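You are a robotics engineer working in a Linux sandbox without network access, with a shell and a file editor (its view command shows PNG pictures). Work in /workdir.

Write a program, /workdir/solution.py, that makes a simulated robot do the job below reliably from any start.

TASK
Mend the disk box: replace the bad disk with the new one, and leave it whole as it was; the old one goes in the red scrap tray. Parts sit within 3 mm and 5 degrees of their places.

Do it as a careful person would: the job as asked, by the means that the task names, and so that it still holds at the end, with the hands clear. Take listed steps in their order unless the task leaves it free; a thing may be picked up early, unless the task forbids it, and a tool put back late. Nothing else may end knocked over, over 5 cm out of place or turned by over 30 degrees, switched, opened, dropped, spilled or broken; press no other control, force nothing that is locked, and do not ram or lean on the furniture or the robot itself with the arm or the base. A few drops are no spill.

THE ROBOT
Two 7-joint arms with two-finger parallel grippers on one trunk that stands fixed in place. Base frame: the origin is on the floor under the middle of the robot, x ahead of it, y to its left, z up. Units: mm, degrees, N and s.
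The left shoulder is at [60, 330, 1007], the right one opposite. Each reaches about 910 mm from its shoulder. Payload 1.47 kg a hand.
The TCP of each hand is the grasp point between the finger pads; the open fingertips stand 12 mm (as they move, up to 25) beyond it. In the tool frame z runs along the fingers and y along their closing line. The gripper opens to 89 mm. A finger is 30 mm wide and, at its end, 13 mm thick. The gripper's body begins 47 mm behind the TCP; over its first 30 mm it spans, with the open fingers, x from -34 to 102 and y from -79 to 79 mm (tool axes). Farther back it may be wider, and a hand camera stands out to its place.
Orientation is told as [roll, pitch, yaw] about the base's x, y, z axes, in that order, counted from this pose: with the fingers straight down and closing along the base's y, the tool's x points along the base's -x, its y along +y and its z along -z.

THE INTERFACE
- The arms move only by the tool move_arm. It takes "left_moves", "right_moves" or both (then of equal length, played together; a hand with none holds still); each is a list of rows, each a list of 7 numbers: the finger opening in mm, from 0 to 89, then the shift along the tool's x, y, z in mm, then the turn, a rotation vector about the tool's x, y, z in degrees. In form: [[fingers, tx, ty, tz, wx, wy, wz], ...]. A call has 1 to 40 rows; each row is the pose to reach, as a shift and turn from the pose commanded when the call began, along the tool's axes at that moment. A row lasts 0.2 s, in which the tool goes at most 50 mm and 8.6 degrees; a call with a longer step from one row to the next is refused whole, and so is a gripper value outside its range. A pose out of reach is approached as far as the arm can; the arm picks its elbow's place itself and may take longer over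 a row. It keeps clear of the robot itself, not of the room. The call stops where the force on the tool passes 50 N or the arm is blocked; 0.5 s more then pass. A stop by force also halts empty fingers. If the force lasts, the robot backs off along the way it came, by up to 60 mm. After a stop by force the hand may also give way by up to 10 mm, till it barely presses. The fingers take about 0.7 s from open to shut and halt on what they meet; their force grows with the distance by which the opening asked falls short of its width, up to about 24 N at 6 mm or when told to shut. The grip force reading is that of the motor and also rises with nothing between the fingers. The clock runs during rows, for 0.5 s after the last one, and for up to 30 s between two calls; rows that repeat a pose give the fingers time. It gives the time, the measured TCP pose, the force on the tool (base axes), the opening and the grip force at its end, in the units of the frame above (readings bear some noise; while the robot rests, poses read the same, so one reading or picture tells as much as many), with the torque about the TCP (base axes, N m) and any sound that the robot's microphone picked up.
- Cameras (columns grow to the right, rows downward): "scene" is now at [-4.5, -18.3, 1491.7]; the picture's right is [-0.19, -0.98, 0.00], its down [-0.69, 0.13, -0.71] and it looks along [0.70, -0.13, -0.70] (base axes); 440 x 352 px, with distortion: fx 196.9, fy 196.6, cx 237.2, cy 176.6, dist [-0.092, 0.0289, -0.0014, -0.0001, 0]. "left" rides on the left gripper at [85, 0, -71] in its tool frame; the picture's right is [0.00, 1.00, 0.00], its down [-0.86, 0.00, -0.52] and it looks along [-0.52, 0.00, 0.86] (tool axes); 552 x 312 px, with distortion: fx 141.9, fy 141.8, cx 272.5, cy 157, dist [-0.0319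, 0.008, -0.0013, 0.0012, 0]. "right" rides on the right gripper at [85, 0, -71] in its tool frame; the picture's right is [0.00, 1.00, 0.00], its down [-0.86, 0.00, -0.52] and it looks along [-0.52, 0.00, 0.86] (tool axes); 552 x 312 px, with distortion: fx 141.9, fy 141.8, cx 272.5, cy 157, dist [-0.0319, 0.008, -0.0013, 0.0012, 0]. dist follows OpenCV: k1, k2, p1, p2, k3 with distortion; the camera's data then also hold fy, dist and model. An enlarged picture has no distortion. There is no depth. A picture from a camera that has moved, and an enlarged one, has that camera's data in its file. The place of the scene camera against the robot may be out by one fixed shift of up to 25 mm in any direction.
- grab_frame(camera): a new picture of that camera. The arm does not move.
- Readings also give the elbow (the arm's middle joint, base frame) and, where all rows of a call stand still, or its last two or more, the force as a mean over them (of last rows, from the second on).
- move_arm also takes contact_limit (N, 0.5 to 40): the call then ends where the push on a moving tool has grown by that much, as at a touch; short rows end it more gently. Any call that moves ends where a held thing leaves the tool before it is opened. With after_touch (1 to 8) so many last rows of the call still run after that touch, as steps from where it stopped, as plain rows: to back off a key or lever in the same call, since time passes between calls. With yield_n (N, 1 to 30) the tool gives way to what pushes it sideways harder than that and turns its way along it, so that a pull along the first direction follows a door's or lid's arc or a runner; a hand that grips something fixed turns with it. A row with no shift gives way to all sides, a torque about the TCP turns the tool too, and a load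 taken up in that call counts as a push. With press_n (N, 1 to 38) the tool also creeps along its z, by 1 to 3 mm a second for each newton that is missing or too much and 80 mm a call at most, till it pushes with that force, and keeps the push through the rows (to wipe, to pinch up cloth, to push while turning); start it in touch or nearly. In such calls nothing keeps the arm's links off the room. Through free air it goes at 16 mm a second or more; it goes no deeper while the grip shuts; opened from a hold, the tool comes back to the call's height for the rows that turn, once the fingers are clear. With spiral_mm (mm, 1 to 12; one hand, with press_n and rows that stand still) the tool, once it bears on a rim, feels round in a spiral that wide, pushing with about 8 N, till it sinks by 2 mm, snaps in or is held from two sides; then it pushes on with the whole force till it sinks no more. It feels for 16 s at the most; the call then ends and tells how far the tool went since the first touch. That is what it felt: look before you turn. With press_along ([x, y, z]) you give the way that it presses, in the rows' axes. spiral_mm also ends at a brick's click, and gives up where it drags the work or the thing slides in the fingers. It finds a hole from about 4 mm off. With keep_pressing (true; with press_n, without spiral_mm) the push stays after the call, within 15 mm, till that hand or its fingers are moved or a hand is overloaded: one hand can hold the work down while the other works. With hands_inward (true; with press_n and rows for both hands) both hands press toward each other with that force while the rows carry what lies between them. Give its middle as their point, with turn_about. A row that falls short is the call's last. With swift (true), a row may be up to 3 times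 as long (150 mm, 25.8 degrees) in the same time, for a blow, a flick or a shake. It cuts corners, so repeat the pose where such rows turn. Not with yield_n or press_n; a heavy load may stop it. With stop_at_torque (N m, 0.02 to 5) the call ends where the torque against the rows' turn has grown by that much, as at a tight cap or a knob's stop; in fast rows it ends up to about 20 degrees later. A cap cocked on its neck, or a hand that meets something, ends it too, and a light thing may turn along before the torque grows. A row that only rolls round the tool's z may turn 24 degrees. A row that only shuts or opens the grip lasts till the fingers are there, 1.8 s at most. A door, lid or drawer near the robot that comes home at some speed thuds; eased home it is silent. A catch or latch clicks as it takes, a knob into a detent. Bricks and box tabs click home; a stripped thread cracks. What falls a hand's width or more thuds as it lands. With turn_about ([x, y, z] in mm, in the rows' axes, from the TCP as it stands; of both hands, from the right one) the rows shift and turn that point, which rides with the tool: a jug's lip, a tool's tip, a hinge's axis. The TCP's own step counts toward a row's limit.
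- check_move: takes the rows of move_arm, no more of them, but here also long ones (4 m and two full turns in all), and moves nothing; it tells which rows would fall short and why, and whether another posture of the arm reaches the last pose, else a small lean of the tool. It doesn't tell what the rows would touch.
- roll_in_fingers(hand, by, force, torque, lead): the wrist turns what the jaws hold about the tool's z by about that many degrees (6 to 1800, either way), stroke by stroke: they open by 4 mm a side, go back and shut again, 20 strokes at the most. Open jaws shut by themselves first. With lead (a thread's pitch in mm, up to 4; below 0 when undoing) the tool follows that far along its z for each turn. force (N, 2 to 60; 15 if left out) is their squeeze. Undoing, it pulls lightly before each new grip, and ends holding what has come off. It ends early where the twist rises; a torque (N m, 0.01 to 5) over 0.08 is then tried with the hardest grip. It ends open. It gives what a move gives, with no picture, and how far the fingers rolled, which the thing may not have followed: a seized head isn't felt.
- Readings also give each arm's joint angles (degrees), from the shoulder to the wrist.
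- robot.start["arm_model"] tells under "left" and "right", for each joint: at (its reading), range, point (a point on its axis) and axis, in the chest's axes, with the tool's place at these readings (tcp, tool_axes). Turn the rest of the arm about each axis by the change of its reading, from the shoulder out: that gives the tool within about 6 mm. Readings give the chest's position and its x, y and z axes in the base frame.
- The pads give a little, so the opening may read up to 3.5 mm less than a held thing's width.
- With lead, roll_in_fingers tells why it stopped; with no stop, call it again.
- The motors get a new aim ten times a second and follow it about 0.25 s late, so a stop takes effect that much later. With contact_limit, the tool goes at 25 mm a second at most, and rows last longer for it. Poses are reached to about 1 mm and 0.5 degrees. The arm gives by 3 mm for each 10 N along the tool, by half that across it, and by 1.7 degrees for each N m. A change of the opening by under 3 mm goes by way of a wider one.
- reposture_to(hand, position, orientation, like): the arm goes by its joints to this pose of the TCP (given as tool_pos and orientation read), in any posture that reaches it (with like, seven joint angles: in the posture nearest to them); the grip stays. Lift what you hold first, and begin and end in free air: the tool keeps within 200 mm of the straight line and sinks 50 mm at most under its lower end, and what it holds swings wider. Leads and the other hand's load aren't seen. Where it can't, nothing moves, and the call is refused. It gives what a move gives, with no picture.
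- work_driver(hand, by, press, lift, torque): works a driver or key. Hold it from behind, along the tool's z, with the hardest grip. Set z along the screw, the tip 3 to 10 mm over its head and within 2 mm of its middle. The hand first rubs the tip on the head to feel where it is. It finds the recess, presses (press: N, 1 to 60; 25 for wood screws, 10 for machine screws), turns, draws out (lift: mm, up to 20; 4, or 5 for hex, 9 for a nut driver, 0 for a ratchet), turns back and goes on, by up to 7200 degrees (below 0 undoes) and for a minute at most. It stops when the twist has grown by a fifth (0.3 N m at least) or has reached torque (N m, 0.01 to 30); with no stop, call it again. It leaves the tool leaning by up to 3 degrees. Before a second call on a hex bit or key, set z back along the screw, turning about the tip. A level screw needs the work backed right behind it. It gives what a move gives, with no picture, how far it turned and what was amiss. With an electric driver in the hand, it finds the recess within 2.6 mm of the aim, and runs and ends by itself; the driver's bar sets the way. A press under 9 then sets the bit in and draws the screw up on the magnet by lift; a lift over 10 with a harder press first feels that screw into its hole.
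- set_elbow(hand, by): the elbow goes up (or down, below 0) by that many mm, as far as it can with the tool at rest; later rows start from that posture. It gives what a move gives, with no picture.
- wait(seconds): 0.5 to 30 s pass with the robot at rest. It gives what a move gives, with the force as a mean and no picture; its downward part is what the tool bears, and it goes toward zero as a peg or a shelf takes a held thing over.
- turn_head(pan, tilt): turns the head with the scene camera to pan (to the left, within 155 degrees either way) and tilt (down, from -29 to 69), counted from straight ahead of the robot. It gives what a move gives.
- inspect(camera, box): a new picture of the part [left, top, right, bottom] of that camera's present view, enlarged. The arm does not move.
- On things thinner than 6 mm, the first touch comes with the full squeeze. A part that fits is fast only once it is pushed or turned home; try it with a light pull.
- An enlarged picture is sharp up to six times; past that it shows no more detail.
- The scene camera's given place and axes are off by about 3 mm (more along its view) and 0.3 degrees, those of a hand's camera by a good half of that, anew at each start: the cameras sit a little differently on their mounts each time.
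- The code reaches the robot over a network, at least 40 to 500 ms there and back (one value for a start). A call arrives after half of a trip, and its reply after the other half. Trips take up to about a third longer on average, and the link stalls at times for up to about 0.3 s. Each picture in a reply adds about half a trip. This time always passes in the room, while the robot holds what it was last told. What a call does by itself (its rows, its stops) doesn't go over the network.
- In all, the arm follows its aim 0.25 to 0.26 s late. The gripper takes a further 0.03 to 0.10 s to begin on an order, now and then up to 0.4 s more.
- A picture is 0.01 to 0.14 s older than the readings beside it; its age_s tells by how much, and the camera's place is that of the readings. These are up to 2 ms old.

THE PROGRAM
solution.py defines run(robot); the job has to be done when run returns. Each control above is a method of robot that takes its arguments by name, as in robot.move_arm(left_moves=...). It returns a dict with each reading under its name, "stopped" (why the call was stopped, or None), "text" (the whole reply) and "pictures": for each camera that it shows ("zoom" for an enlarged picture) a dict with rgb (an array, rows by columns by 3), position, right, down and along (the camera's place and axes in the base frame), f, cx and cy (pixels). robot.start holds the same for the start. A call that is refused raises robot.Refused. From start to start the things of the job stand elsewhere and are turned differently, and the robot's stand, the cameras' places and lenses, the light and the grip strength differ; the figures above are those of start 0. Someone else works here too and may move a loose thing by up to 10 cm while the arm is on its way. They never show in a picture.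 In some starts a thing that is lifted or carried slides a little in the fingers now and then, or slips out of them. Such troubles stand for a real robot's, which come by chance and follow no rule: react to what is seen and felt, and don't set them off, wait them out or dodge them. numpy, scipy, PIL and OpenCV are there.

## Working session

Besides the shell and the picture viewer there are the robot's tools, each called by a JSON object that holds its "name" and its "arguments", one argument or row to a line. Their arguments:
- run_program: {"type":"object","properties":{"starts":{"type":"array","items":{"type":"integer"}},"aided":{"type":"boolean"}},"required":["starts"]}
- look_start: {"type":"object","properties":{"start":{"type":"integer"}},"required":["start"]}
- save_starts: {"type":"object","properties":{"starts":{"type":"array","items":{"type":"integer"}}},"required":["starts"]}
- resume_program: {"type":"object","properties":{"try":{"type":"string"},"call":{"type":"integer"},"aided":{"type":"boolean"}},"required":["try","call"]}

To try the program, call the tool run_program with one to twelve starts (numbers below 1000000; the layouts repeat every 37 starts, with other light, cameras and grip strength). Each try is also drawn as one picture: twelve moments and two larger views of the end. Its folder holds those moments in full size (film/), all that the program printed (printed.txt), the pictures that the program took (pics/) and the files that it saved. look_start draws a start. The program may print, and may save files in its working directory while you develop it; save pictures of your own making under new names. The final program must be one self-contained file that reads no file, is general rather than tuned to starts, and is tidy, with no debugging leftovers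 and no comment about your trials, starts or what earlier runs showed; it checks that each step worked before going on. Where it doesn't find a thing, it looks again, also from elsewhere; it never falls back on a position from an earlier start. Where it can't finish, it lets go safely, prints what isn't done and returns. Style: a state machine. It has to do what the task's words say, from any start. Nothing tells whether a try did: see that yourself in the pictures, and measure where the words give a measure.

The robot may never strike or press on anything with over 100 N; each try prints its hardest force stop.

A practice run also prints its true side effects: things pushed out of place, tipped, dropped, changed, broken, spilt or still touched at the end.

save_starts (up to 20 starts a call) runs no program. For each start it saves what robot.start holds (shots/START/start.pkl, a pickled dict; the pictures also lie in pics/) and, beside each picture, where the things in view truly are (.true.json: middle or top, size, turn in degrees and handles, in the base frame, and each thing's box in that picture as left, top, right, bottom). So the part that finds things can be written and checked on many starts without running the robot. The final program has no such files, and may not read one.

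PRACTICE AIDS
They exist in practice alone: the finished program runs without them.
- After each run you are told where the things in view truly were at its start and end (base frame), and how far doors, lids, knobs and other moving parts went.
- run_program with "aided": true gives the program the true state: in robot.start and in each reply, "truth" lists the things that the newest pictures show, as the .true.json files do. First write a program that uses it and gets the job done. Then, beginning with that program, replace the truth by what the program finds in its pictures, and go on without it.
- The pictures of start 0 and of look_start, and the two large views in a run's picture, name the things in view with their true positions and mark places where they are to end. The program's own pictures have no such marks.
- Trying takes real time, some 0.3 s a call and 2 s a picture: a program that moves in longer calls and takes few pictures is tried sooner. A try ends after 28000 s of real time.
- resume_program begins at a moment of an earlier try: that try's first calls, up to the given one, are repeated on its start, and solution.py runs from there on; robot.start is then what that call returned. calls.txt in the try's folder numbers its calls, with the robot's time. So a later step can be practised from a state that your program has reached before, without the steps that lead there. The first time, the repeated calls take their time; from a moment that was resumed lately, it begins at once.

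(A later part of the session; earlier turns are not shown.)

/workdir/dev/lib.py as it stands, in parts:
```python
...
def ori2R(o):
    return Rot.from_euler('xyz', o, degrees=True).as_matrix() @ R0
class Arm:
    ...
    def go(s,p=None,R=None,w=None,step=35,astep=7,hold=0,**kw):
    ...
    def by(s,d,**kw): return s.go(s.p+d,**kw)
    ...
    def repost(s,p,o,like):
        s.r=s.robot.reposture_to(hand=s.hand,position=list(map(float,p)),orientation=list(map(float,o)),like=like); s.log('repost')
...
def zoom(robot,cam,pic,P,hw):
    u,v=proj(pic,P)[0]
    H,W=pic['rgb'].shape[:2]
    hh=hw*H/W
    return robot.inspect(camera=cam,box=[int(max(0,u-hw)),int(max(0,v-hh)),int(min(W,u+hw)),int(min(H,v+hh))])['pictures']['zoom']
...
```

View /workdir/pics/m.png

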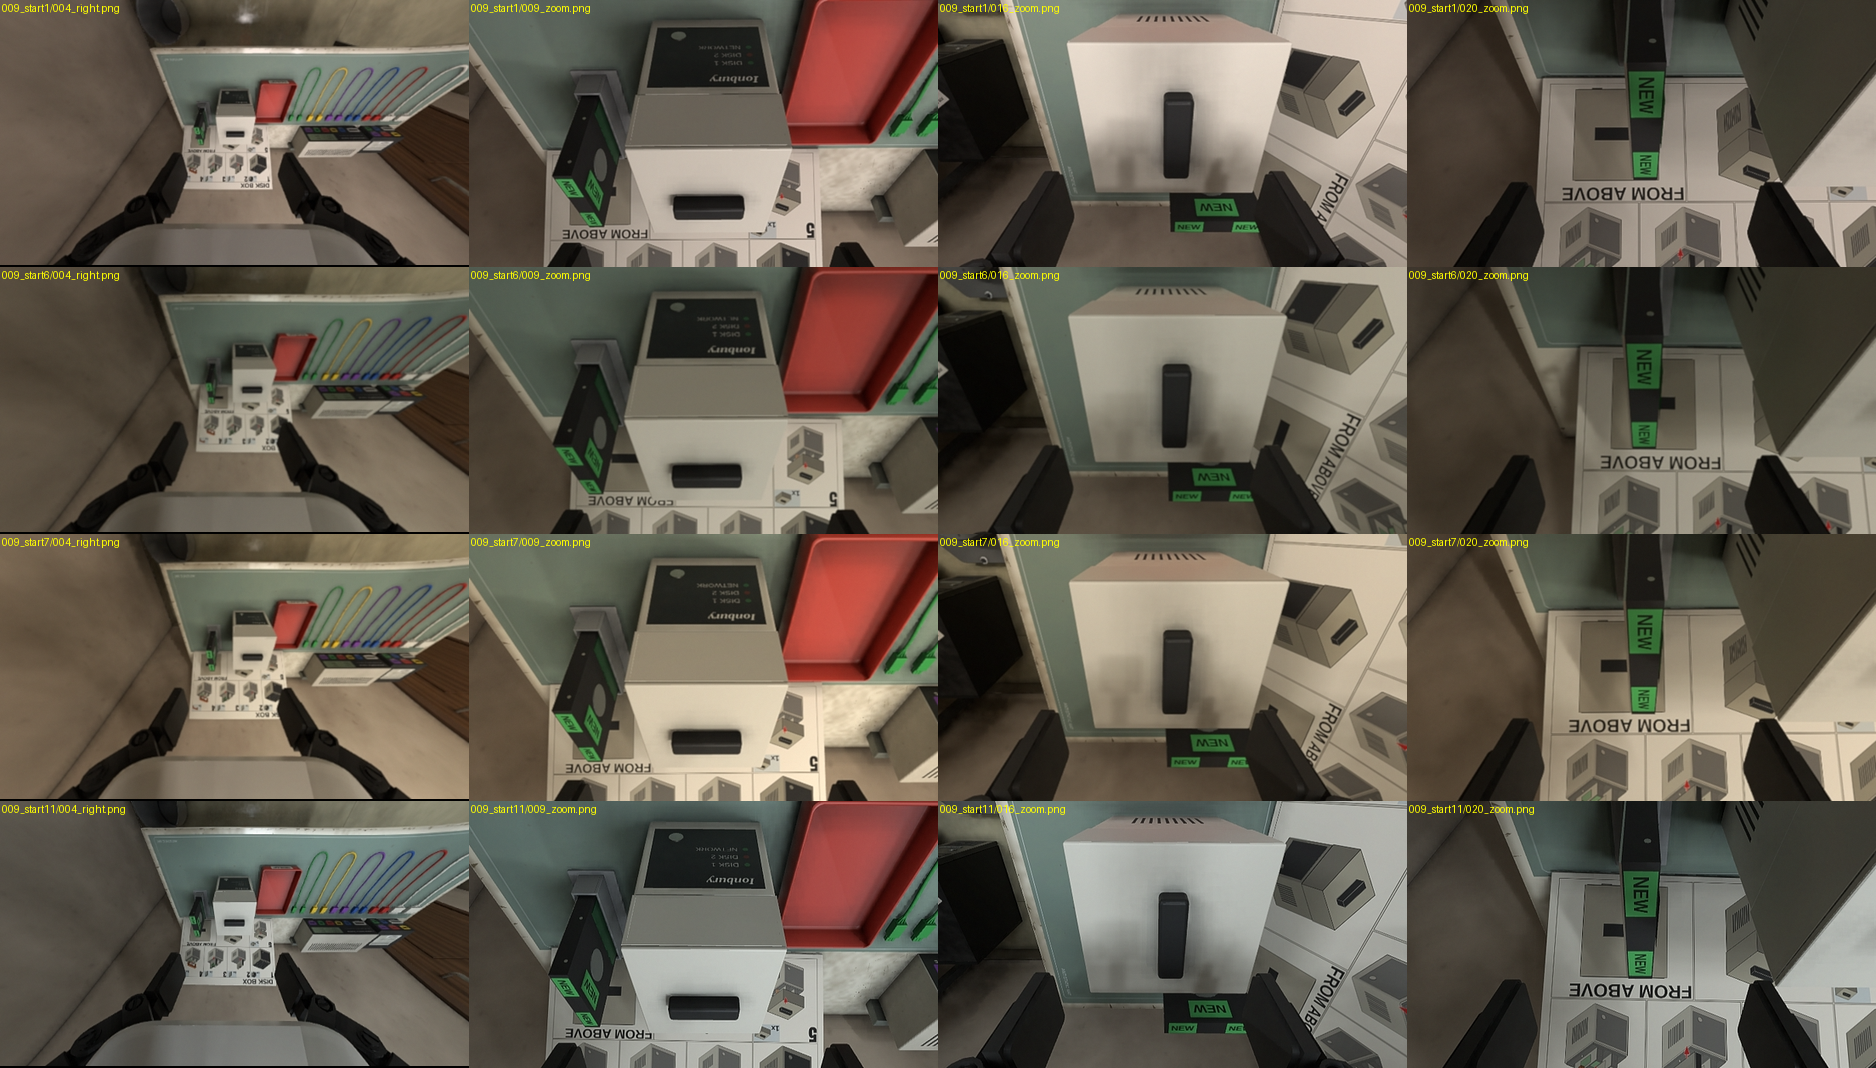

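```bash
cd /workdir/dev; cat > p1_geom.py <<'EOF'
"""Mend the disk box: take off lid and clamp bar, scrap the bad disk, fit the new one, close up.

The right arm does the work. Its hand camera finds each part by fitting a model of the part's edges to
the pictures. Units are mm, degrees and N; a pose is a 4 x 4 matrix, in the base frame unless named otherwise.
"""
from collections import namedtuple

import cv2
import numpy as np
from scipy.optimize import least_squares
from scipy.spatial.transform import Rotation

X, Y, Z = np.eye(3)


# ---------------------------------------------------------------- poses

def shift(x=0.0, y=0.0, z=0.0):
    pose = np.eye(4)
    pose[:3, 3] = x, y, z
    return pose


def turn(axis, degrees=1.0):
    pose = np.eye(4)
    pose[:3, :3] = Rotation.from_rotvec(np.asarray(axis, float) * degrees, degrees=True).as_matrix()
    return pose


def from_six(six):
    return shift(*six[:3]) @ turn(six[3:])


def to_six(pose):
    return np.r_[pose[:3, 3], Rotation.from_matrix(pose[:3, :3]).as_rotvec(degrees=True)]


def inverse(pose):
    return np.linalg.inv(pose)


def apply(pose, points):
    return np.asarray(points, float) @ pose[:3, :3].T + pose[:3, 3]


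def blend(start, end, part):
    """The pose that lies the given part of the way from start to end."""
    return start @ from_six(part * to_six(inverse(start) @ end))


def gap(a, b):
    """Distance and angle between two poses."""
    six = to_six(inverse(a) @ b)
    return np.linalg.norm(six[:3]), np.linalg.norm(six[3:])


def heading(pose):
    """The turn of a pose about the vertical, told by its y axis."""
    return np.degrees(np.arctan2(-pose[0, 1], pose[1, 1]))


def tilt(pose):
    return np.degrees(np.arccos(np.clip(pose[2, 2], -1, 1)))


def level(pose):
    return shift(*pose[:3, 3]) @ turn(Z, heading(pose))


def wrap(degrees, period=360.0):
    return (degrees + period / 2) % period - period / 2


def unit(vectors):
    return vectors / np.maximum(np.linalg.norm(vectors, axis=-1, keepdims=True), 1e-9)


DOWN = turn(Y, 180)


def tool_pose(position, yaw=0.0, lean=0.0):
    """A tool pose with the fingers down, turned by yaw and leaning them away from the camera's side."""
    return shift(*position) @ turn(Z, yaw) @ turn(Y, -lean) @ DOWN


EOF
cat > p2_vision.py <<'EOF'
# ---------------------------------------------------------------- pictures

class View:
    """One picture with its camera. mount corrects the camera's given place; white is the colour of white."""

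    def __init__(self, picture, mount=np.eye(4), white=(1.0, 1.0, 1.0)):
        self.given = shift(*picture['position'])
        axes = np.column_stack([picture[name] for name in ('right', 'down', 'along')])
        self.given[:3, :3] = Rotation.from_matrix(axes).as_matrix()
        self.mount = mount
        self.focal = np.array([picture['f'], picture.get('fy', picture['f'])])
        self.middle = np.array([picture['cx'], picture['cy']])
        self.dist = picture.get('dist')
        self.rgb = np.asarray(picture['rgb'], np.float32) / np.asarray(white, np.float32)
        self.size = np.array(self.rgb.shape[1::-1])
        self.channels = {}

    @property
    def pose(self):
        return self.given @ self.mount

    @property
    def eye(self):
        return self.pose[:3, 3]

    def project(self, points):
        local = apply(inverse(self.pose), points)
        depth = np.maximum(local[..., 2], 1e-3)
        x, y = np.clip(local[..., 0] / depth, -4, 4), np.clip(local[..., 1] / depth, -4, 4)
        if self.dist is not None:
            k1, k2, p1, p2, k3 = self.dist
            r2 = x * x + y * y
            gain = 1 + r2 * (k1 + r2 * (k2 + r2 * k3))
            x, y = (x * gain + 2 * p1 * x * y + p2 * (r2 + 2 * x * x),
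                    y * gain + 2 * p2 * x * y + p1 * (r2 + 2 * y * y))
        return np.stack([x, y], -1) * self.focal + self.middle

    def at_height(self, pixel, height):
        """Where the ray through a pixel meets a level plane, or None."""
        flat = (np.asarray(pixel, float) - self.middle) / self.focal
        if self.dist is not None:
            flat = cv2.undistortPoints(flat.reshape(1, 1, 2), np.eye(3), np.asarray(self.dist, float)).ravel()
        ray = self.pose[:3, :3] @ np.r_[flat, 1.0]
        reach = (height - self.eye[2]) / ray[2]
        return self.eye + reach * ray if reach > 0 else None

    def shows(self, pixels, margin=2):
        return np.all((pixels >= margin) & (pixels <= self.size - 1 - margin), axis=-1)

    def channel(self, colour):
        """A picture that is high where things have this colour, about 1 above their surroundings."""
        if colour not in self.channels:
            rgb = cv2.GaussianBlur(self.rgb, (0, 0), 0.7)
            r, g, b = np.moveaxis(rgb / np.percentile(rgb.mean(axis=2), 97), 2, 0)
            light = np.sqrt((r + g + b) / 3 + 0.02) * 2
            self.channels[colour] = {
                'dark': lambda: -light,
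                'white': lambda: light,
                'pale': lambda: 2 * light + 4 * (r - g),
                'orange': lambda: 4 * np.clip(np.minimum(r - g, g - b), 0, None),
                'green': lambda: 4 * np.clip(g - np.maximum(r, b), 0, None),
                'red': lambda: 3 * np.clip(r - g - abs(g - b), 0, None),
            }[colour]().astype(np.float32)
        return self.channels[colour]

    @staticmethod
    def sample(image, pixels):
        """The image's values at an array of pixels with two leading axes."""
        return cv2.remap(image, pixels.astype(np.float32), None, cv2.INTER_LINEAR, borderMode=cv2.BORDER_REPLICATE)

    def read(self, colour, points):
        """The colour's strength at those of the points that the picture holds."""
        pixels = self.project(points)
        pixels = pixels[self.shows(pixels)]
        return self.sample(self.channel(colour), pixels[None])[0] if len(pixels) else np.zeros(0)

    def spots(self, colour, count):
        """The pixels of the strongest small patches of a colour."""
        image = self.channel(colour)
        width = int(max(9, self.focal[0] / 11)) | 1
        if colour == 'dark':
            image = cv2.morphologyEx(image, cv2.MORPH_TOPHAT, np.ones((width, width), np.uint8))
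        image = cv2.GaussianBlur(image, (0, 0), width / 6)
        rows, columns = np.nonzero(image >= cv2.dilate(image, np.ones((width, width), np.uint8)))
        order = np.argsort(-image[rows, columns])[:count]
        return [(columns[i], rows[i]) for i in order if image[rows[i], columns[i]] > 0.12]


# ---------------------------------------------------------------- models of things

# A block has no outline of its own if its colour is None, and is a flat label if one of its sides is 0.
Block = namedtuple('Block', 'middle size colour bevel', defaults=(None, 0.0))
Outline = namedtuple('Outline', 'points along outward colours')


def hidden_by(blocks, eye, points):
    """Which points are hidden from the eye by the blocks."""
    hidden = np.zeros(len(points), bool)
    rays = eye - points
    rays = np.where(abs(rays) < 1e-6, 1e-6, rays)
    for block in blocks:
        half = np.array(block.size) / 2 - 0.5 * block.bevel - 0.1
        if half.min() > 0:
            a, b = (block.middle - half - points) / rays, (block.middle + half - points) / rays
            hidden |= np.maximum(np.minimum(a, b).max(axis=1), 0) < np.minimum(np.maximum(a, b).min(axis=1), 1)
    return hidden


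def block_edges(block, eye, spacing):
    """Points on the edges that bound a block as the eye sees it, with each edge's way and its outward side."""
    middle, half = np.array(block.middle, float), np.array(block.size, float) / 2
    facing = lambda axis, side: side * (eye[axis] - middle[axis]) > half[axis] - block.bevel
    for axis in range(3):
        i, j = (axis + 1) % 3, (axis + 2) % 3
        length = half[axis] - block.bevel - 1.5
        if length <= 0:
            continue
        along = np.eye(3)[axis]
        steps = np.linspace(-length, length, max(3, int(2 * length / spacing) + 1))
        for side_i, side_j in ((1, 1), (1, -1), (-1, 1), (-1, -1)):
            seen_i, seen_j = facing(i, side_i), facing(j, side_j)
            if seen_i == seen_j or (half[j] if seen_i else half[i]) == 0:
                continue
            corner = side_i * np.eye(3)[i] + side_j * np.eye(3)[j]
            points = middle + corner * (half - block.bevel) + steps[:, None] * along
            outward = unit(np.cross(along, points - eye))
            outward *= np.sign(outward @ (corner * half))[:, None]
            yield points + block.bevel * outward, np.tile(along, (len(steps), 1)), outward


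class Shape:
    """A thing made of blocks. To search for it, patches of key_colour are taken for one of its key points."""

    def __init__(self, name, blocks, key_colour=None, keys=()):
        self.name, self.blocks, self.key_colour, self.keys = name, list(blocks), key_colour, list(keys)

    def outline(self, pose, view, screens=(), spacing=3.0):
        """The edge points that the view can show, in the thing's own frame; screens are (shape, pose) pairs."""
        eye = apply(inverse(pose), view.eye)
        edges = [(*edge, [block.colour] * len(edge[0])) for block in self.blocks if block.colour
                 for edge in block_edges(block, eye, spacing)]
        if not edges:
            return Outline(*np.zeros((3, 0, 3)), np.zeros(0, str))
        points, along, outward, colours = map(np.concatenate, zip(*edges))
        keep = view.shows(view.project(apply(pose, points)), 4)
        keep &= ~hidden_by(self.blocks, eye, points + 0.5 * unit(eye - points))
        for colour in set(colours):
            alike = [block for block in self.blocks if block.colour == colour]
            keep &= (colours != colour) | ~hidden_by(alike, eye, points + 1.5 * outward + 150 * unit(points - eye))
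        for shape, place in screens:
            back = inverse(place)
            keep &= ~hidden_by(shape.blocks, apply(back, view.eye), apply(back @ pose, points))
        return Outline(points[keep], along[keep], outward[keep], colours[keep])

    def corners(self):
        signs = np.array([(x, y, z) for x in (-1, 1) for y in (-1, 1) for z in (-1, 1)])
        return np.concatenate([block.middle + signs * block.size / 2 for block in self.blocks])

    def placed(self, x=0.0, y=0.0, z=0.0):
        return [block._replace(middle=np.add(block.middle, (x, y, z))) for block in self.blocks]


# ---------------------------------------------------------------- fitting models to pictures

Fit = namedtuple('Fit', 'pose quality')


def contrast(shape, pose, view, offsets, reach, screens=()):
    """How well the shape's outline parts its colours from their surroundings, for each offset of the pose."""
    outline = shape.outline(pose, view, screens, spacing=max(3.0, 2 * reach))
    if len(outline.points) < 8:
        return np.zeros(len(offsets))
    total = np.zeros(len(offsets))
    for colour in set(outline.colours):
        points, outward = (part[outline.colours == colour] for part in (outline.points, outline.outward))
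        inner, outer = (view.sample(view.channel(colour), view.project(offsets[:, None] + apply(pose, side)))
                        for side in (points - reach * outward, points + reach * outward))
        total += np.clip(inner - outer, -0.3, 0.7).sum(axis=1)
    return total / (len(outline.points) + 8)


def grid(radius, step, a=X, b=Y):
    steps = np.arange(-np.ceil(radius / step), np.ceil(radius / step) + 1) * step
    return np.array([i * a + j * b for i in steps for j in steps])


def best_of(shape, poses, view, offsets, reach, screens=()):
    """The best match among the poses, each tried at all of the offsets."""
    best = Fit(poses[0], -np.inf)
    for pose in poses:
        scores = contrast(shape, pose, view, offsets, reach, screens)
        if scores.max() > best.quality:
            best = Fit(shift(*offsets[scores.argmax()]) @ pose, scores.max())
    return best


Match = namedtuple('Match', 'view points pixels normals scale expected')


def match_edges(shape, pose, view, reach, screens):
    """For each point of the outline, the edge in the picture that lies within reach (mm) of it."""
    outline = shape.outline(pose, view, screens)
    if not len(outline.points):
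        return None
    points = apply(pose, outline.points)
    pixels = view.project(points)
    normals = unit(view.project(apply(pose, outline.points + 0.5 * outline.along)) - pixels)[:, ::-1] * (1, -1)
    scale = np.sum((view.project(apply(pose, outline.points + outline.outward)) - pixels) * normals, axis=1)
    normals, scale = normals * np.sign(scale)[:, None], abs(scale)
    span = np.maximum(reach * scale, 2.0)
    steps = np.arange(-np.ceil(span.max()) - 1, np.ceil(span.max()) + 1.1, 0.5)
    profiles = np.zeros((len(points), len(steps)))
    for colour in set(outline.colours):
        own = outline.colours == colour
        profiles[own] = view.sample(view.channel(colour), pixels[own, None] + steps[:, None] * normals[own, None])
    falls = np.zeros_like(profiles)
    falls[:, 2:-2] = profiles[:, :-4] - profiles[:, 4:]
    peaks = (falls >= np.roll(falls, 1, 1)) & (falls > np.roll(falls, -1, 1)) & (abs(steps) <= span[:, None])
    best = np.argmax(falls * peaks * np.exp(-0.7 * (steps / span[:, None]) ** 2), axis=1).clip(1, len(steps) - 2)
    before, top, after = (falls[np.arange(len(points)), best + k] for k in (-1, 0, 1))
    found = peaks[np.arange(len(points)), best] & (top > 0.09)
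    offset = steps[best] + 0.25 * (before - after) / np.minimum(before - 2 * top + after, -1e-6)
    return Match(view, outline.points[found], (pixels + offset[:, None] * normals)[found], normals[found],
                 scale[found], len(points))


def misfit(match, pose):
    """How far the matched edges lie from the outline, in units of what is to be expected."""
    apart = np.sum((match.view.project(apply(pose, match.points)) - match.pixels) * match.normals, axis=1)
    return apart / np.hypot(0.3, 0.2 * match.scale)


def fit(shape, pose, views, freedom, reach=3.0, screens=(), frame=None, mount_freedom=None):
    """Fits the shape's pose to the views.

    freedom tells how far the pose may be off along and about the axes of frame (its own if left out).
    With mount_freedom the camera's mount is fitted too, and set in the views.
    """
    frame = pose if frame is None else frame
    rest, mount = inverse(frame) @ pose, views[0].mount
    freedom = np.r_[freedom, np.zeros(6) if mount_freedom is None else mount_freedom]
    free = freedom > 0

    def place(values):
        change = np.zeros(12)
        change[free] = values * freedom[free]
        if mount_freedom is not None:
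            for view in views:
                view.mount = mount @ from_six(change[6:])
        return frame @ from_six(change[:6]) @ rest

    def residuals(values):
        placed = place(values)
        errors = np.concatenate([misfit(match, placed) for match in matches])
        return np.r_[np.sign(errors) * softness * np.sqrt(np.log1p((errors / softness) ** 2)), 2 * values]

    values = np.zeros(free.sum())
    for span, softness in ((reach, reach * 1.5), (reach * 0.6, reach), (1.2, 1.5), (0.8, 1.0)):
        matches = [match for view in views if (match := match_edges(shape, place(values), view, span, screens))]
        if sum(len(match.points) for match in matches) < 12:
            return Fit(place(values * 0), 0.0)
        values = least_squares(residuals, values, diff_step=1e-3, max_nfev=12).x
    pose = place(values)
    good = sum(np.sum(abs(misfit(match, pose)) < 2.5) for match in matches)
    return Fit(pose, good / (sum(match.expected for match in matches) + 4))


def search(shape, view, rests, yaws, allowed, count=3):
    """The likeliest poses of a shape in a wide view. rests are the ways it may lie, each at its height."""
    found = []
    for pixel in view.spots(shape.key_colour, 30):
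        poses = []
        for rest in rests:
            for key in shape.keys:
                key = apply(rest, key)
                point = view.at_height(pixel, key[2])
                if point is not None and allowed(point):
                    poses += [shift(*point) @ turn(Z, yaw) @ shift(*-key) @ rest for yaw in yaws]
        if poses:
            found.append(best_of(shape, poses, view, grid(15, 5), 4.0))
    found = [narrow(shape, pose, view, 5, 8) for pose, _ in sorted(found, key=lambda f: -f.quality)[:count + 2]]
    return sorted(found, key=lambda f: -f.quality)[:count]


def narrow(shape, pose, view, radius, angle, screens=()):
    """The best match within a radius and a turn about the vertical from a pose."""
    reach = max(1.5, np.linalg.norm(view.eye - pose[:3, 3]) / view.focal[0])
    poses = [shift(*pose[:3, 3]) @ turn(Z, yaw) @ shift(*-pose[:3, 3]) @ pose
             for yaw in np.linspace(-angle, angle, 2 * int(np.ceil(angle / 2.5)) + 1)]
    return best_of(shape, poses, view, grid(radius, reach), reach, screens)


EOF
cat > p3_models.py <<'EOF'
# ---------------------------------------------------------------- the parts

# The box's frame lies on the bench under its middle, with x from its front to its back. The frames of lid,
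# bar and disks lie in the middle of their top faces, with the box's axes when they are in their seats.
LID_HEIGHT, BAR_HEIGHT, DISK_HEIGHT = 60.0, 48.0, 147.0
DECK = 125.0
LID_SEAT, BAR_SEAT, DISK_SEAT = 179.0, 173.0, 159.0
SLOTS = (24.0, -24.0)


def disk(name, colour):
    labels = [Block((x, 0, 0), (30, 16, 0), colour) for x in (-30, 30)]
    return Shape(name, [Block((0, 0, -DISK_HEIGHT / 2), (102, 20, DISK_HEIGHT))] + labels, colour, [(30, 0, 0), (-30, 0, 0)])


LID = Shape('lid', [Block((0, 0, 7), (18, 56, 18), 'dark', 2.0),
                    Block((0, 0, -LID_HEIGHT / 2), (126, 114, LID_HEIGHT)),
                    Block((0, 0, 0), (126, 114, 0), 'pale')], 'dark', [(0, 0, 10)])
BAR = Shape('clamp bar', [Block((0, 0, -6), (22, 104, 12), 'orange', 1.0)]
            + [Block((0, y, -29), (12, 12, 38), 'orange') for y in (-46, 46)], 'orange', [(0, 0, -6)])
GOOD_DISK, BAD_DISK, NEW_DISK = disk('good disk', 'white'), disk('bad disk', 'red'), disk('new disk', 'green')
BODY = Shape('box', [Block((0, 0, 59.5), (126, 114, 119)), Block((-63, 0, 62), (0, 100, 96), 'dark')])
CLOSED_BOX = Shape('box', BODY.blocks + LID.placed(z=LID_SEAT), 'dark', [(0, 0, LID_SEAT + 10)])
TRAY = Shape('scrap tray', [Block((0, 0, 20), (180, 130, 40), 'red')], 'red', [(0, 0, 20)])


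EOF
cat > vis.py <<'EOF'
import json,glob,time
for f in ('p1_geom','p2_vision','p3_models'): exec(open('/workdir/dev/%s.py'%f).read())
np.set_printoptions(suppress=True,precision=2,linewidth=170)
def load(path):
    d=json.load(open(path[:-4]+'.json'))
    p={k:(np.array(v,float) if isinstance(v,list) else v) for k,v in d.items()}
    p['rgb']=cv2.imread(path)[:,:,::-1].copy()
    return p
def draw(view,shape,pose,screens=(),s=2,crop=True):
    im=np.clip(view.rgb,0,255).astype(np.uint8)
    im=cv2.resize(im,None,fx=s,fy=s,interpolation=cv2.INTER_CUBIC)
    o=shape.outline(pose,view,screens)
    m=match_edges(shape,pose,view,0.8,screens)
    for u,v in view.project(apply(pose,o.points)): cv2.circle(im,(int(round((u+.5)*s-.5)),int(round((v+.5)*s-.5))),1,(255,0,255),-1)
    if m:
        for (u,v),e in zip(view.project(apply(pose,m.points)),misfit(m,pose)):
            if abs(e)<2.5: cv2.circle(im,(int(round((u+.5)*s-.5)),int(round((v+.5)*s-.5))),1,(0,255,255) if abs(e)<1 else (255,255,0),-1)
    return im
def save(ims,out='/workdir/pics/m.png',cols=3):
    h=max(i.shape[0] for i in ims);w=max(i.shape[1] for i in ims)
    W=np.zeros((h*((len(ims)+cols-1)//cols),w*cols,3),np.uint8)
    for k,i in enumerate(ims): W[k//cols*h:k//cols*h+i.shape[0],k%cols*w:k%cols*w+i.shape[1]]=i
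    cv2.imwrite(out,W[:,:,::-1])
BOX={0:(675,-180),1:(725,-230),2:(675,-230),3:(675,-180),4:(675,-180),5:(675,-230),6:(675,-180),7:(675,-180),8:(675,-180),9:(675,-230),10:(675,-280),11:(675,-230)}
EOF
cat > t1.py <<'EOF'
from vis import *
ims=[]
for s in range(12):
    d=f'/workdir/runs/009_start{s}/pics/'
    wide=View(load(sorted(glob.glob(d+'*right.png'))[1]))
    Z_=[View(load(f)) for f in sorted(glob.glob(d+'*zoom.png'))]
    T=shift(*BOX[s],740)
    t=time.time()
    c=search(CLOSED_BOX,wide,[shift(z=z) for z in range(660,840,20)],range(-40,41,10),lambda p:350<p[0]<950 and -700<p[1]<300)
    t1=time.time()-t
    f=fit(CLOSED_BOX,c[0].pose,[wide],[10,10,20,0,0,5],8)
    g=narrow(CLOSED_BOX,f.pose,Z_[1],6,3)
    g=fit(CLOSED_BOX,g.pose,[Z_[1]],[10,10,20,0,0,5],4)
    h=fit(CLOSED_BOX,g.pose,Z_[1:4],[5,5,5,0,0,2],4,mount_freedom=[2,2,2,.2,.2,.2])
    h=fit(CLOSED_BOX,h.pose,Z_[1:4],[5,5,5,0,0,2],2,mount_freedom=[2,2,2,.2,.2,.2])
    e=lambda p:to_six(inverse(T)@p)[[0,1,2,5]]
    print(s,round(t1,1),np.array([x.quality for x in c]),e(f.pose),round(f.quality,2),e(g.pose),round(g.quality,2),'|',e(h.pose),round(h.quality,2),to_six(Z_[1].mount),round(time.time()-t,1))
    if s in (0,6): ims+=[draw(v,CLOSED_BOX,h.pose,s=1.2) for v in Z_[1:4]]
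save(ims)
EOF
python3 t1.py
```

```text
0 11.4 [0.44 0.31 0.3 ] [ 1.38  0.76 -2.68 -0.17] 0.8 [-0.57  0.11  0.28 -0.06] 0.71 | [-1.07 -0.36  2.76 -0.22] 0.83 [-0.52  1.4  -2.09 -0.07  0.03  0.05] 12.9
1 9.7 [0.46 0.28 0.27] [-2.09  1.63  1.03  0.48] 0.81 [-2.63  2.25  1.81  0.54] 0.7 | [-0.92 -0.09  3.62 -0.07] 0.79 [-1.8   3.48  0.3   0.14 -0.09  0.23] 10.9
2 10.4 [0.43 0.3  0.29] [ 1.53  0.32 -1.56 -0.12] 0.72 [1.23 1.67 1.52 0.66] 0.66 | [-1.46 -0.83  3.45 -0.16] 0.81 [-2.4   0.34 -2.9   0.08 -0.03  0.41] 11.8
3 9.9 [0.44 0.26 0.25] [-1.39 -0.89 -3.52  0.03] 0.81 [-1.93 -1.07  0.29  0.05] 0.69 | [-0.85 -0.63  2.66 -0.25] 0.82 [ 0.82  2.43 -0.63 -0.03 -0.06  0.11] 11.8
4 12.7 [0.43 0.31 0.29] [-2.6  -2.6   2.86  0.7 ] 0.85 [-1.67 -0.88  2.56  0.31] 0.68 | [-0.95 -1.19  2.95 -0.2 ] 0.82 [-0.53  1.71  0.61  0.17  0.04  0.23] 14.3
5 12.6 [0.42 0.31 0.26] [ 0.86 -1.1  -0.34 -0.34] 0.79 [-1.06  0.24  3.48  0.37] 0.61 | [ 0.24 -0.68  2.69  0.04] 0.72 [-0.01  1.55  1.32  0.2  -0.13  0.08] 13.8
6 9.4 [0.35 0.27 0.27] [-0.   -0.57  1.09  0.88] 0.73 [ 0.94  0.42  1.68 -0.1 ] 0.57 | [-0.47 -0.53  3.33  0.24] 0.73 [-0.67  1.56 -1.71  0.19 -0.05 -0.19] 11.3
7 8.9 [0.42 0.42 0.29] [-1.29 -1.47 -0.21  1.22] 0.8 [0.37 0.45 1.21 0.24] 0.68 | [-0.67 -1.27  3.94 -0.31] 0.77 [-1.11  2.92 -2.06  0.2  -0.13  0.27] 10.1
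8 12.7 [0.39 0.29 0.28] [-0.58 -0.76  0.26  1.33] 0.74 [0.87 1.08 0.69 0.34] 0.68 | [ 0.24 -1.14  3.42 -0.19] 0.72 [-0.1   3.75 -2.32  0.22 -0.31 -0.01] 14.5
9 11.4 [0.45 0.31 0.25] [-5.29  0.56  0.95 -0.14] 0.88 [-3.87  1.14  0.85  0.24] 0.71 | [-1.12 -0.73  4.16 -0.13] 0.81 [-1.77  4.07  0.22 -0.04 -0.04  0.19] 13.2
10 10.7 [0.41 0.26 0.24] [-0.91 -0.09 -0.75  0.27] 0.76 [-0.48  1.2   1.04  0.19] 0.7 | [-0.57 -0.64  3.21 -0.19] 0.8 [-1.24  2.44 -1.    0.13 -0.11  0.14] 12.2
11 11.3 [0.45 0.32 0.32] [-2.67 -2.76 -1.13 -0.36] 0.87 [-2.14 -1.38  0.19  0.09] 0.7 | [-0.13 -0.53  3.29 -0.33] 0.78 [ 1.55  4.58 -0.08  0.13 -0.12  0.15] 12.3
```

View /workdir/pics/m.png

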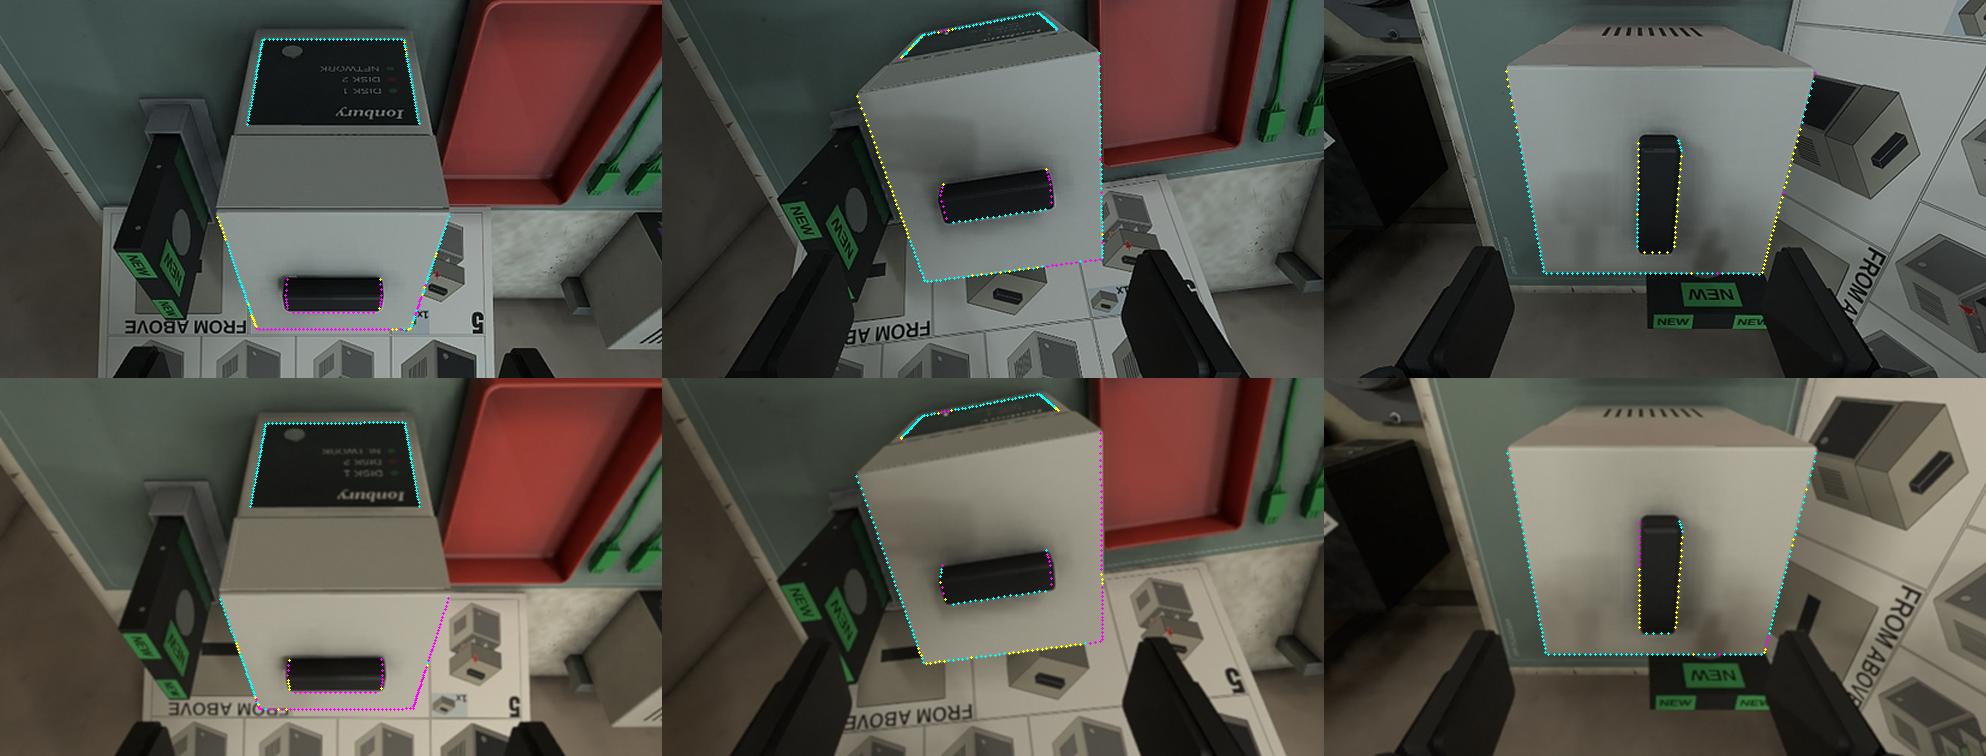

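```bash
cd /workdir/dev; python3 - <<'EOF'
s=open('p2_vision.py').read()
s=s.replace("""    facing = lambda axis, side: side * (eye[axis] - middle[axis]) > half[axis] - block.bevel
    for axis in range(3):""","""    faces = half == 0 if half.min() == 0 else half > 0

    def facing(axis, side):
        return faces[axis] and side * (eye[axis] - middle[axis]) > half[axis] - block.bevel

    for axis in range(3):""")
s=s.replace("if seen_i == seen_j or (half[j] if seen_i else half[i]) == 0:","if seen_i == seen_j:")
a=s.index("def search("); b=s.index("def narrow(")
s=s[:a]+'''def search(shape, view, rests, yaws, allowed, rises=(0.0,), count=3):
    """The likeliest poses of a shape in a wide view.

    rests are the ways it may lie, each at its height, and rises how much higher than that it may be.
    """
    found = []
    for pixel in view.spots(shape.key_colour, 30):
        for rest in rests:
            for key in apply(rest, shape.keys):
                points = [view.at_height(pixel, key[2] + rise) for rise in rises]
                points = [point for point in points if point is not None and allowed(point)]
                if points:
                    point = points[len(points) // 2]
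                    poses = [shift(*point) @ turn(Z, yaw) @ shift(*-key) @ rest for yaw in yaws]
                    offsets = np.concatenate([other - point + grid(10, 5) for other in points])
                    found.append(best_of(shape, poses, view, offsets, 4.0))
    found = [narrow(shape, pose, view, 8, 8) for pose, _ in sorted(found, key=lambda f: -f.quality)[:count + 3]]
    return sorted(found, key=lambda f: -f.quality)[:count]


'''+s[b:]
open('p2_vision.py','w').write(s)
EOF
cat > tune.py <<'EOF'
from vis import *
from scipy.spatial import cKDTree
def tune(build,p0,groups,iters=5,mounts=None,prior=None,posefree=None,reaches=(2.5,1.5,1.0,0.8,0.8,0.8)):
    """groups: list of (views, list of (shapekey,pose,screens) per view). build(p)->dict of shapes."""
    names=list(p0); p=np.array([p0[n] for n in names],float)
    mounts=mounts if mounts is not None else [np.zeros(6) for g in groups]
    sig=np.array([2,2,2,.2,.2,.2])
    for it in range(iters):
        rows=[];rhs=[]
        N=len(p)+6*len(groups)
        sh=build(dict(zip(names,p)))
        shd=[build(dict(zip(names,p+1e-3*np.eye(len(p))[k]))) for k in range(len(p))]
        good=tot=0
        for gi,g in enumerate(groups):
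            for v,key,pose,scr in g:
                v.mount=from_six(mounts[gi])
                m=match_edges(sh[key],pose,v,reaches[it],scr)
                if m is None or not len(m.points): continue
                r=misfit(m,pose); J=np.zeros((len(r),N))
                good+=np.sum(abs(r)<1.5); tot+=m.expected
                for k in range(len(p)):
                    o=shd[k][key].outline(pose,v,scr); d,i=cKDTree(o.points).query(m.points)
                    J[:,k]=np.where(d<0.01,(misfit(m._replace(points=o.points[i]),pose)-r)/1e-3,0)
                for k in range(6):
                    v.mount=from_six(mounts[gi]+1e-3*np.eye(6)[k]); J[:,len(p)+6*gi+k]=(misfit(m,pose)-r)/1e-3
                v.mount=from_six(mounts[gi])
                w=1/np.sqrt(1+(r/(1+2*reaches[it]-1.6))**2)*0.5
                rows.append(J*w[:,None]); rhs.append(-r*w)
            J=np.zeros((6,N)); J[:,len(p)+6*gi:len(p)+6*gi+6]=np.diag(1/sig); rows.append(J); rhs.append(-mounts[gi]/sig)
        J=np.zeros((len(p),N)); J[:,:len(p)]=np.eye(len(p))/2; rows.append(J); rhs.append(-(p-np.array([p0[n] for n in names]))/2)
        A=np.vstack(rows);b=np.concatenate(rhs)
        x=np.linalg.lstsq(A,b,rcond=None)[0]
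        p+=x[:len(p)]
        for gi in range(len(groups)): mounts[gi]=mounts[gi]+x[len(p)+6*gi:len(p)+6*gi+6]
        print(it,round(good/tot,3),{n:round(float(v),2) for n,v in zip(names,p)}) if it in(0,iters-1) else 0
    print('sd',dict(zip(names,np.round(np.sqrt(np.diag(np.linalg.inv(A.T@A)))[:len(p)],2).tolist())))
    return dict(zip(names,p)),mounts
if __name__=='__main__':
    def build(p):
        z=p['lz']
        return {'c':Shape('c',[Block((0,0,z+(p['ht']+p['hb'])/2),(p['hx'],p['hy'],p['ht']-p['hb']),'dark',p['hr']),Block((0,0,z/2),(p['lx'],p['ly'],z)),Block((0,0,z),(p['lx'],p['ly'],0),'pale'),Block((p['px'],0,p['pz']),(0,p['py'],p['ph']),'dark')])}
    p0=dict(lz=179,lx=126,ly=114,hx=18,hy=56,ht=16,hb=0.5,hr=2,px=-63.4,pz=62,py=100,ph=96)
    groups=[];mounts=[]
    for s in range(12):
        d=f'/workdir/runs/009_start{s}/pics/'
        Z_=[View(load(f)) for f in sorted(glob.glob(d+'*zoom.png'))][1:4]
        T=shift(*BOX[s],740)
        fit(build(p0)['c'],T,Z_,[0]*6,4,mount_freedom=[2,2,2,.2,.2,.2])
        mounts.append(to_six(Z_[0].mount))
        groups.append([(v,'c',T,()) for v in Z_])
    p,m=tune(build,p0,groups,6,mounts)
    print(np.array(m), np.mean(m,0))
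    save([draw(v,build(p)['c'],T,s=1.2) for g in (groups[0],groups[6]) for v,_,T,_ in g])
EOF
python3 tune.py
```

```text
0 0.546 {'lz': 177.68, 'lx': 127.2, 'ly': 115.83, 'hx': 17.39, 'hy': 58.88, 'ht': 16.67, 'hb': 0.76, 'hr': 2.9, 'px': -65.03, 'pz': 64.64, 'py': 99.06, 'ph': 93.94}
5 0.823 {'lz': 177.64, 'lx': 127.39, 'ly': 116.09, 'hx': 17.4, 'hy': 59.21, 'ht': 16.61, 'hb': 1.02, 'hr': 2.75, 'px': -65.16, 'pz': 64.56, 'py': 99.2, 'ph': 94.11}
sd {'lz': 0.1, 'lx': 0.14, 'ly': 0.12, 'hx': 0.07, 'hy': 0.12, 'ht': 0.12, 'hb': 0.14, 'hr': 0.25, 'px': 0.08, 'pz': 0.08, 'py': 0.1, 'ph': 0.13}
[[ 0.87 -0.63 -0.81 -0.14 -0.14 -0.22]
 [ 0.01  1.48  2.44  0.22 -0.42  0.1 ]
 [-0.58 -2.28 -1.13 -0.08 -0.2   0.21]
 [ 1.51  0.34  0.37 -0.1  -0.03 -0.13]
 [ 0.29 -0.76  1.87  0.07  0.15  0.05]
 [-0.74 -0.92  1.89  0.23  0.09  0.18]
 [-0.2  -0.55  0.16  0.27 -0.12  0.02]
 [-1.54 -0.02 -0.22  0.17  0.24  0.  ]
 [-1.95  1.27 -0.53  0.38  0.2   0.06]
 [-0.39  1.09  2.38 -0.12 -0.14  0.03]
 [-1.1   0.03  0.44  0.13  0.02 -0.09]
 [ 1.2   1.7   0.72  0.09  0.1  -0.13]] [-0.22  0.06  0.63  0.09 -0.02  0.01]
```

```bash
cd /workdir/dev; cat > tune2.py <<'EOF'
from tune import *
R='/workdir/runs/'
T=shift(675,-180,740)
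def build(p):
    def disk(c): return Shape(c,[Block((0,0,p['dz']-73.5),(102,20,147))]+[Block((x*p['lc'],0,p['dz']),(p['ll'],p['lw'],0),c) for x in(-1,1)])
    deck=Shape('d',[Block((0,0,59),(127,116,118)),Block((0,0,(p['kt']+p['kb'])/2),(p['kx'],p['ky'],p['kt']-p['kb']),'dark')])
    bar=Shape('b',[Block((0,0,p['bz']-p['bh']/2),(p['bx'],p['by'],p['bh']),'orange',p['br'])]+[Block((0,y*p['gy'],(p['bz']-p['bh']+2+125)/2),(p['gx'],p['gw'],p['bz']-p['bh']+2-125),'orange') for y in(-1,1)])
    c=Shape('c',[Block((0,0,177.6+8.8),(17.4,59.2,15.6),'dark',2.75),Block((0,0,88.8),(127.4,116.1,177.6)),Block((0,0,177.6),(127.4,116.1,0),'pale'),Block((-65.15,0,64.55),(0,99.2,94.1),'dark')])
    return dict(ok=disk('white'),bad=disk('red'),new=disk('green'),deck=deck,bar=bar,c=c)
p0=dict(dz=159,lc=30,ll=30,lw=16,kt=125,kb=118.5,kx=121,ky=109,bz=172.5,bh=12,bx=22,by=104,br=1,gy=46,gx=12,gw=12)
S=build(p0)
ok=(S['ok'],T@shift(0,24,0)); bad=(S['bad'],T@shift(0,-24,0)); bar=(S['bar'],T); deck=(S['deck'],T)
g=[];L=lambda f:View(load(R+f))
for f in sorted(glob.glob(R+'009_start0/pics/*zoom.png'))[1:4]: g.append((View(load(f)),'c',T,()))
show=[]
for f,hb,hd in [('005_start0/pics/035_zoom.png',1,1),('005_start0/pics/039_zoom.png',1,1),('005_start0/pics/042_zoom.png',1,1),('006_start0/pics/079_zoom.png',0,1),('007_start0/pics/132_zoom.png',0,0),('007_start0/pics/136_zoom.png',0,0)]:
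    v=L(f); all_=[('ok',ok),('deck',deck)]+[('bar',bar)]*hb+[('bad',bad)]*hd
    it=[(v,k,s[1],[o for kk,o in all_ if kk!=k]) for k,s in all_]
    it.append((v,'new',shift(725,-315,740-7),[deck]))
    g+=it; show.append(it)
v=L('007_start0/pics/139_zoom.png'); g.append((v,'new',shift(725,-315,733),()))
p,m=tune(build,p0,[g],6,[np.array([0.87,-0.63,-0.81,-0.14,-0.14,-0.22])])
print(m)
S=build(p);ims=[]
for it in show:
    im=None
    for v,k,P,scr in it:
        d=draw(v,S[k],P,scr,s=1.15); base=cv2.resize(np.clip(v.rgb,0,255).astype(np.uint8),None,fx=1.15,fy=1.15,interpolation=cv2.INTER_CUBIC)
        im=d if im is None else np.where((d!=base).any(2,keepdims=True),d,im)
    ims.append(im)
save(ims)
EOF
python3 tune2.py
```

```text
0 0.545 {'dz': 159.43, 'lc': 30.97, 'll': 30.25, 'lw': 16.19, 'kt': 125.08, 'kb': 119.42, 'kx': 119.59, 'ky': 108.25, 'bz': 172.49, 'bh': 10.29, 'bx': 21.54, 'by': 103.68, 'br': 1.32, 'gy': 46.66, 'gx': 10.95, 'gw': 10.87}
5 0.895 {'dz': 159.43, 'lc': 31.01, 'll': 30.24, 'lw': 16.09, 'kt': 125.17, 'kb': 119.5, 'kx': 119.47, 'ky': 108.18, 'bz': 172.8, 'bh': 11.23, 'bx': 21.73, 'by': 103.9, 'br': 1.94, 'gy': 46.66, 'gx': 11.0, 'gw': 10.96}
sd {'dz': 0.08, 'lc': 0.04, 'll': 0.08, 'lw': 0.05, 'kt': 0.16, 'kb': 0.23, 'kx': 0.11, 'ky': 0.1, 'bz': 0.35, 'bh': 0.7, 'bx': 0.16, 'by': 0.32, 'br': 0.54, 'gy': 0.22, 'gx': 0.22, 'gw': 0.43}
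[array([ 0.18, -0.82, -1.05, -0.18,  0.01, -0.28])]
```

View /workdir/pics/m.png

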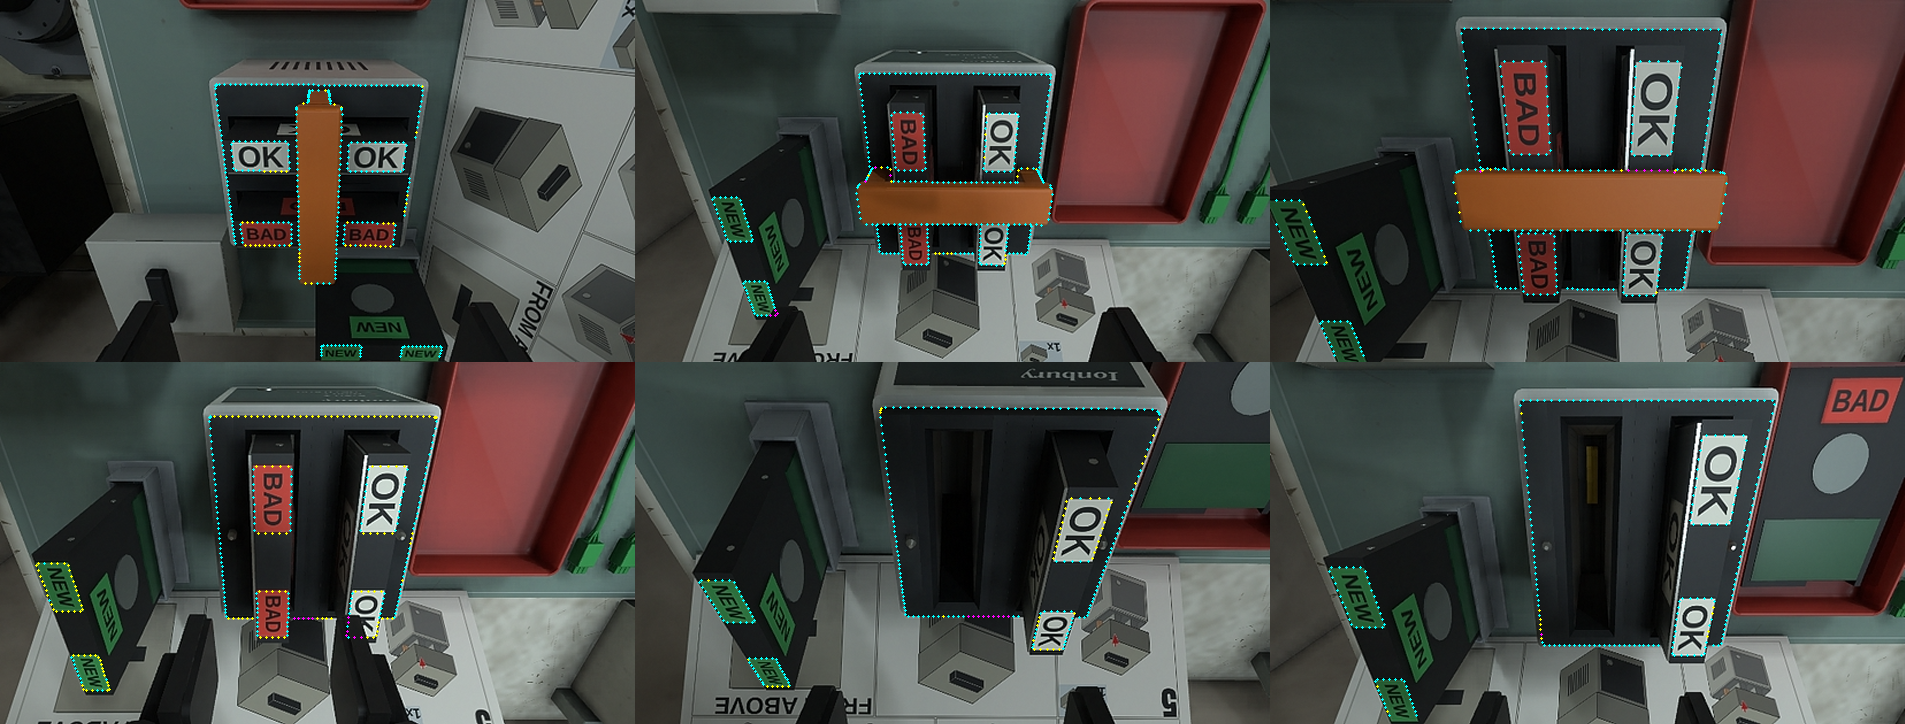

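```bash
cd /workdir; cat dev/lib.py > solution.py; cat >> solution.py <<'EOF'
import io,contextlib
def run(robot):
    with contextlib.redirect_stdout(io.StringIO()):
        L=Arm(robot,'left'); A=Arm(robot,'right')
        L.go([380,380,1130],ori2R([0,0,-20]))
        A.repost([540,-240,1150],[0,-15,0],[5,0,10,90,-5,70,-165])
        A.go([560,-180,900],ori2R([0,0,-90]),w=45)
        s=robot.grab_frame(camera='scene')['pictures']['scene']
        robot.turn_head(pan=-16,tilt=42)
        s=robot.grab_frame(camera='scene')['pictures']['scene']
        zoom(robot,'scene',s,[560,-180,980],55)
        A.go([560,-180,900],ori2R([0,0,0]),w=45)
        zoom(robot,'scene',s,[560,-180,980],55)
        A.go([560,-180,830],ori2R([0,-45,0]),w=0)
        A.go([575,-180,800])
    A.by([40,0,0],contact_limit=12,step=3)
    with contextlib.redirect_stdout(io.StringIO()):
        A.by([-40,0,40]); A.go([540,-22,820],ori2R([0,0,-90])); A.go([555,-22,785])
    A.by([25,0,0],contact_limit=12,step=3)
    with contextlib.redirect_stdout(io.StringIO()):
        A.by([-30,0,40]);A.go([540,-315,850],ori2R([0,-45,0]));A.go([635,-315,790])
    A.by([25,0,0],contact_limit=12,step=3)
    with contextlib.redirect_stdout(io.StringIO()):
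        A.by([-60,0,100])
EOF
```

```text
(no output)
```

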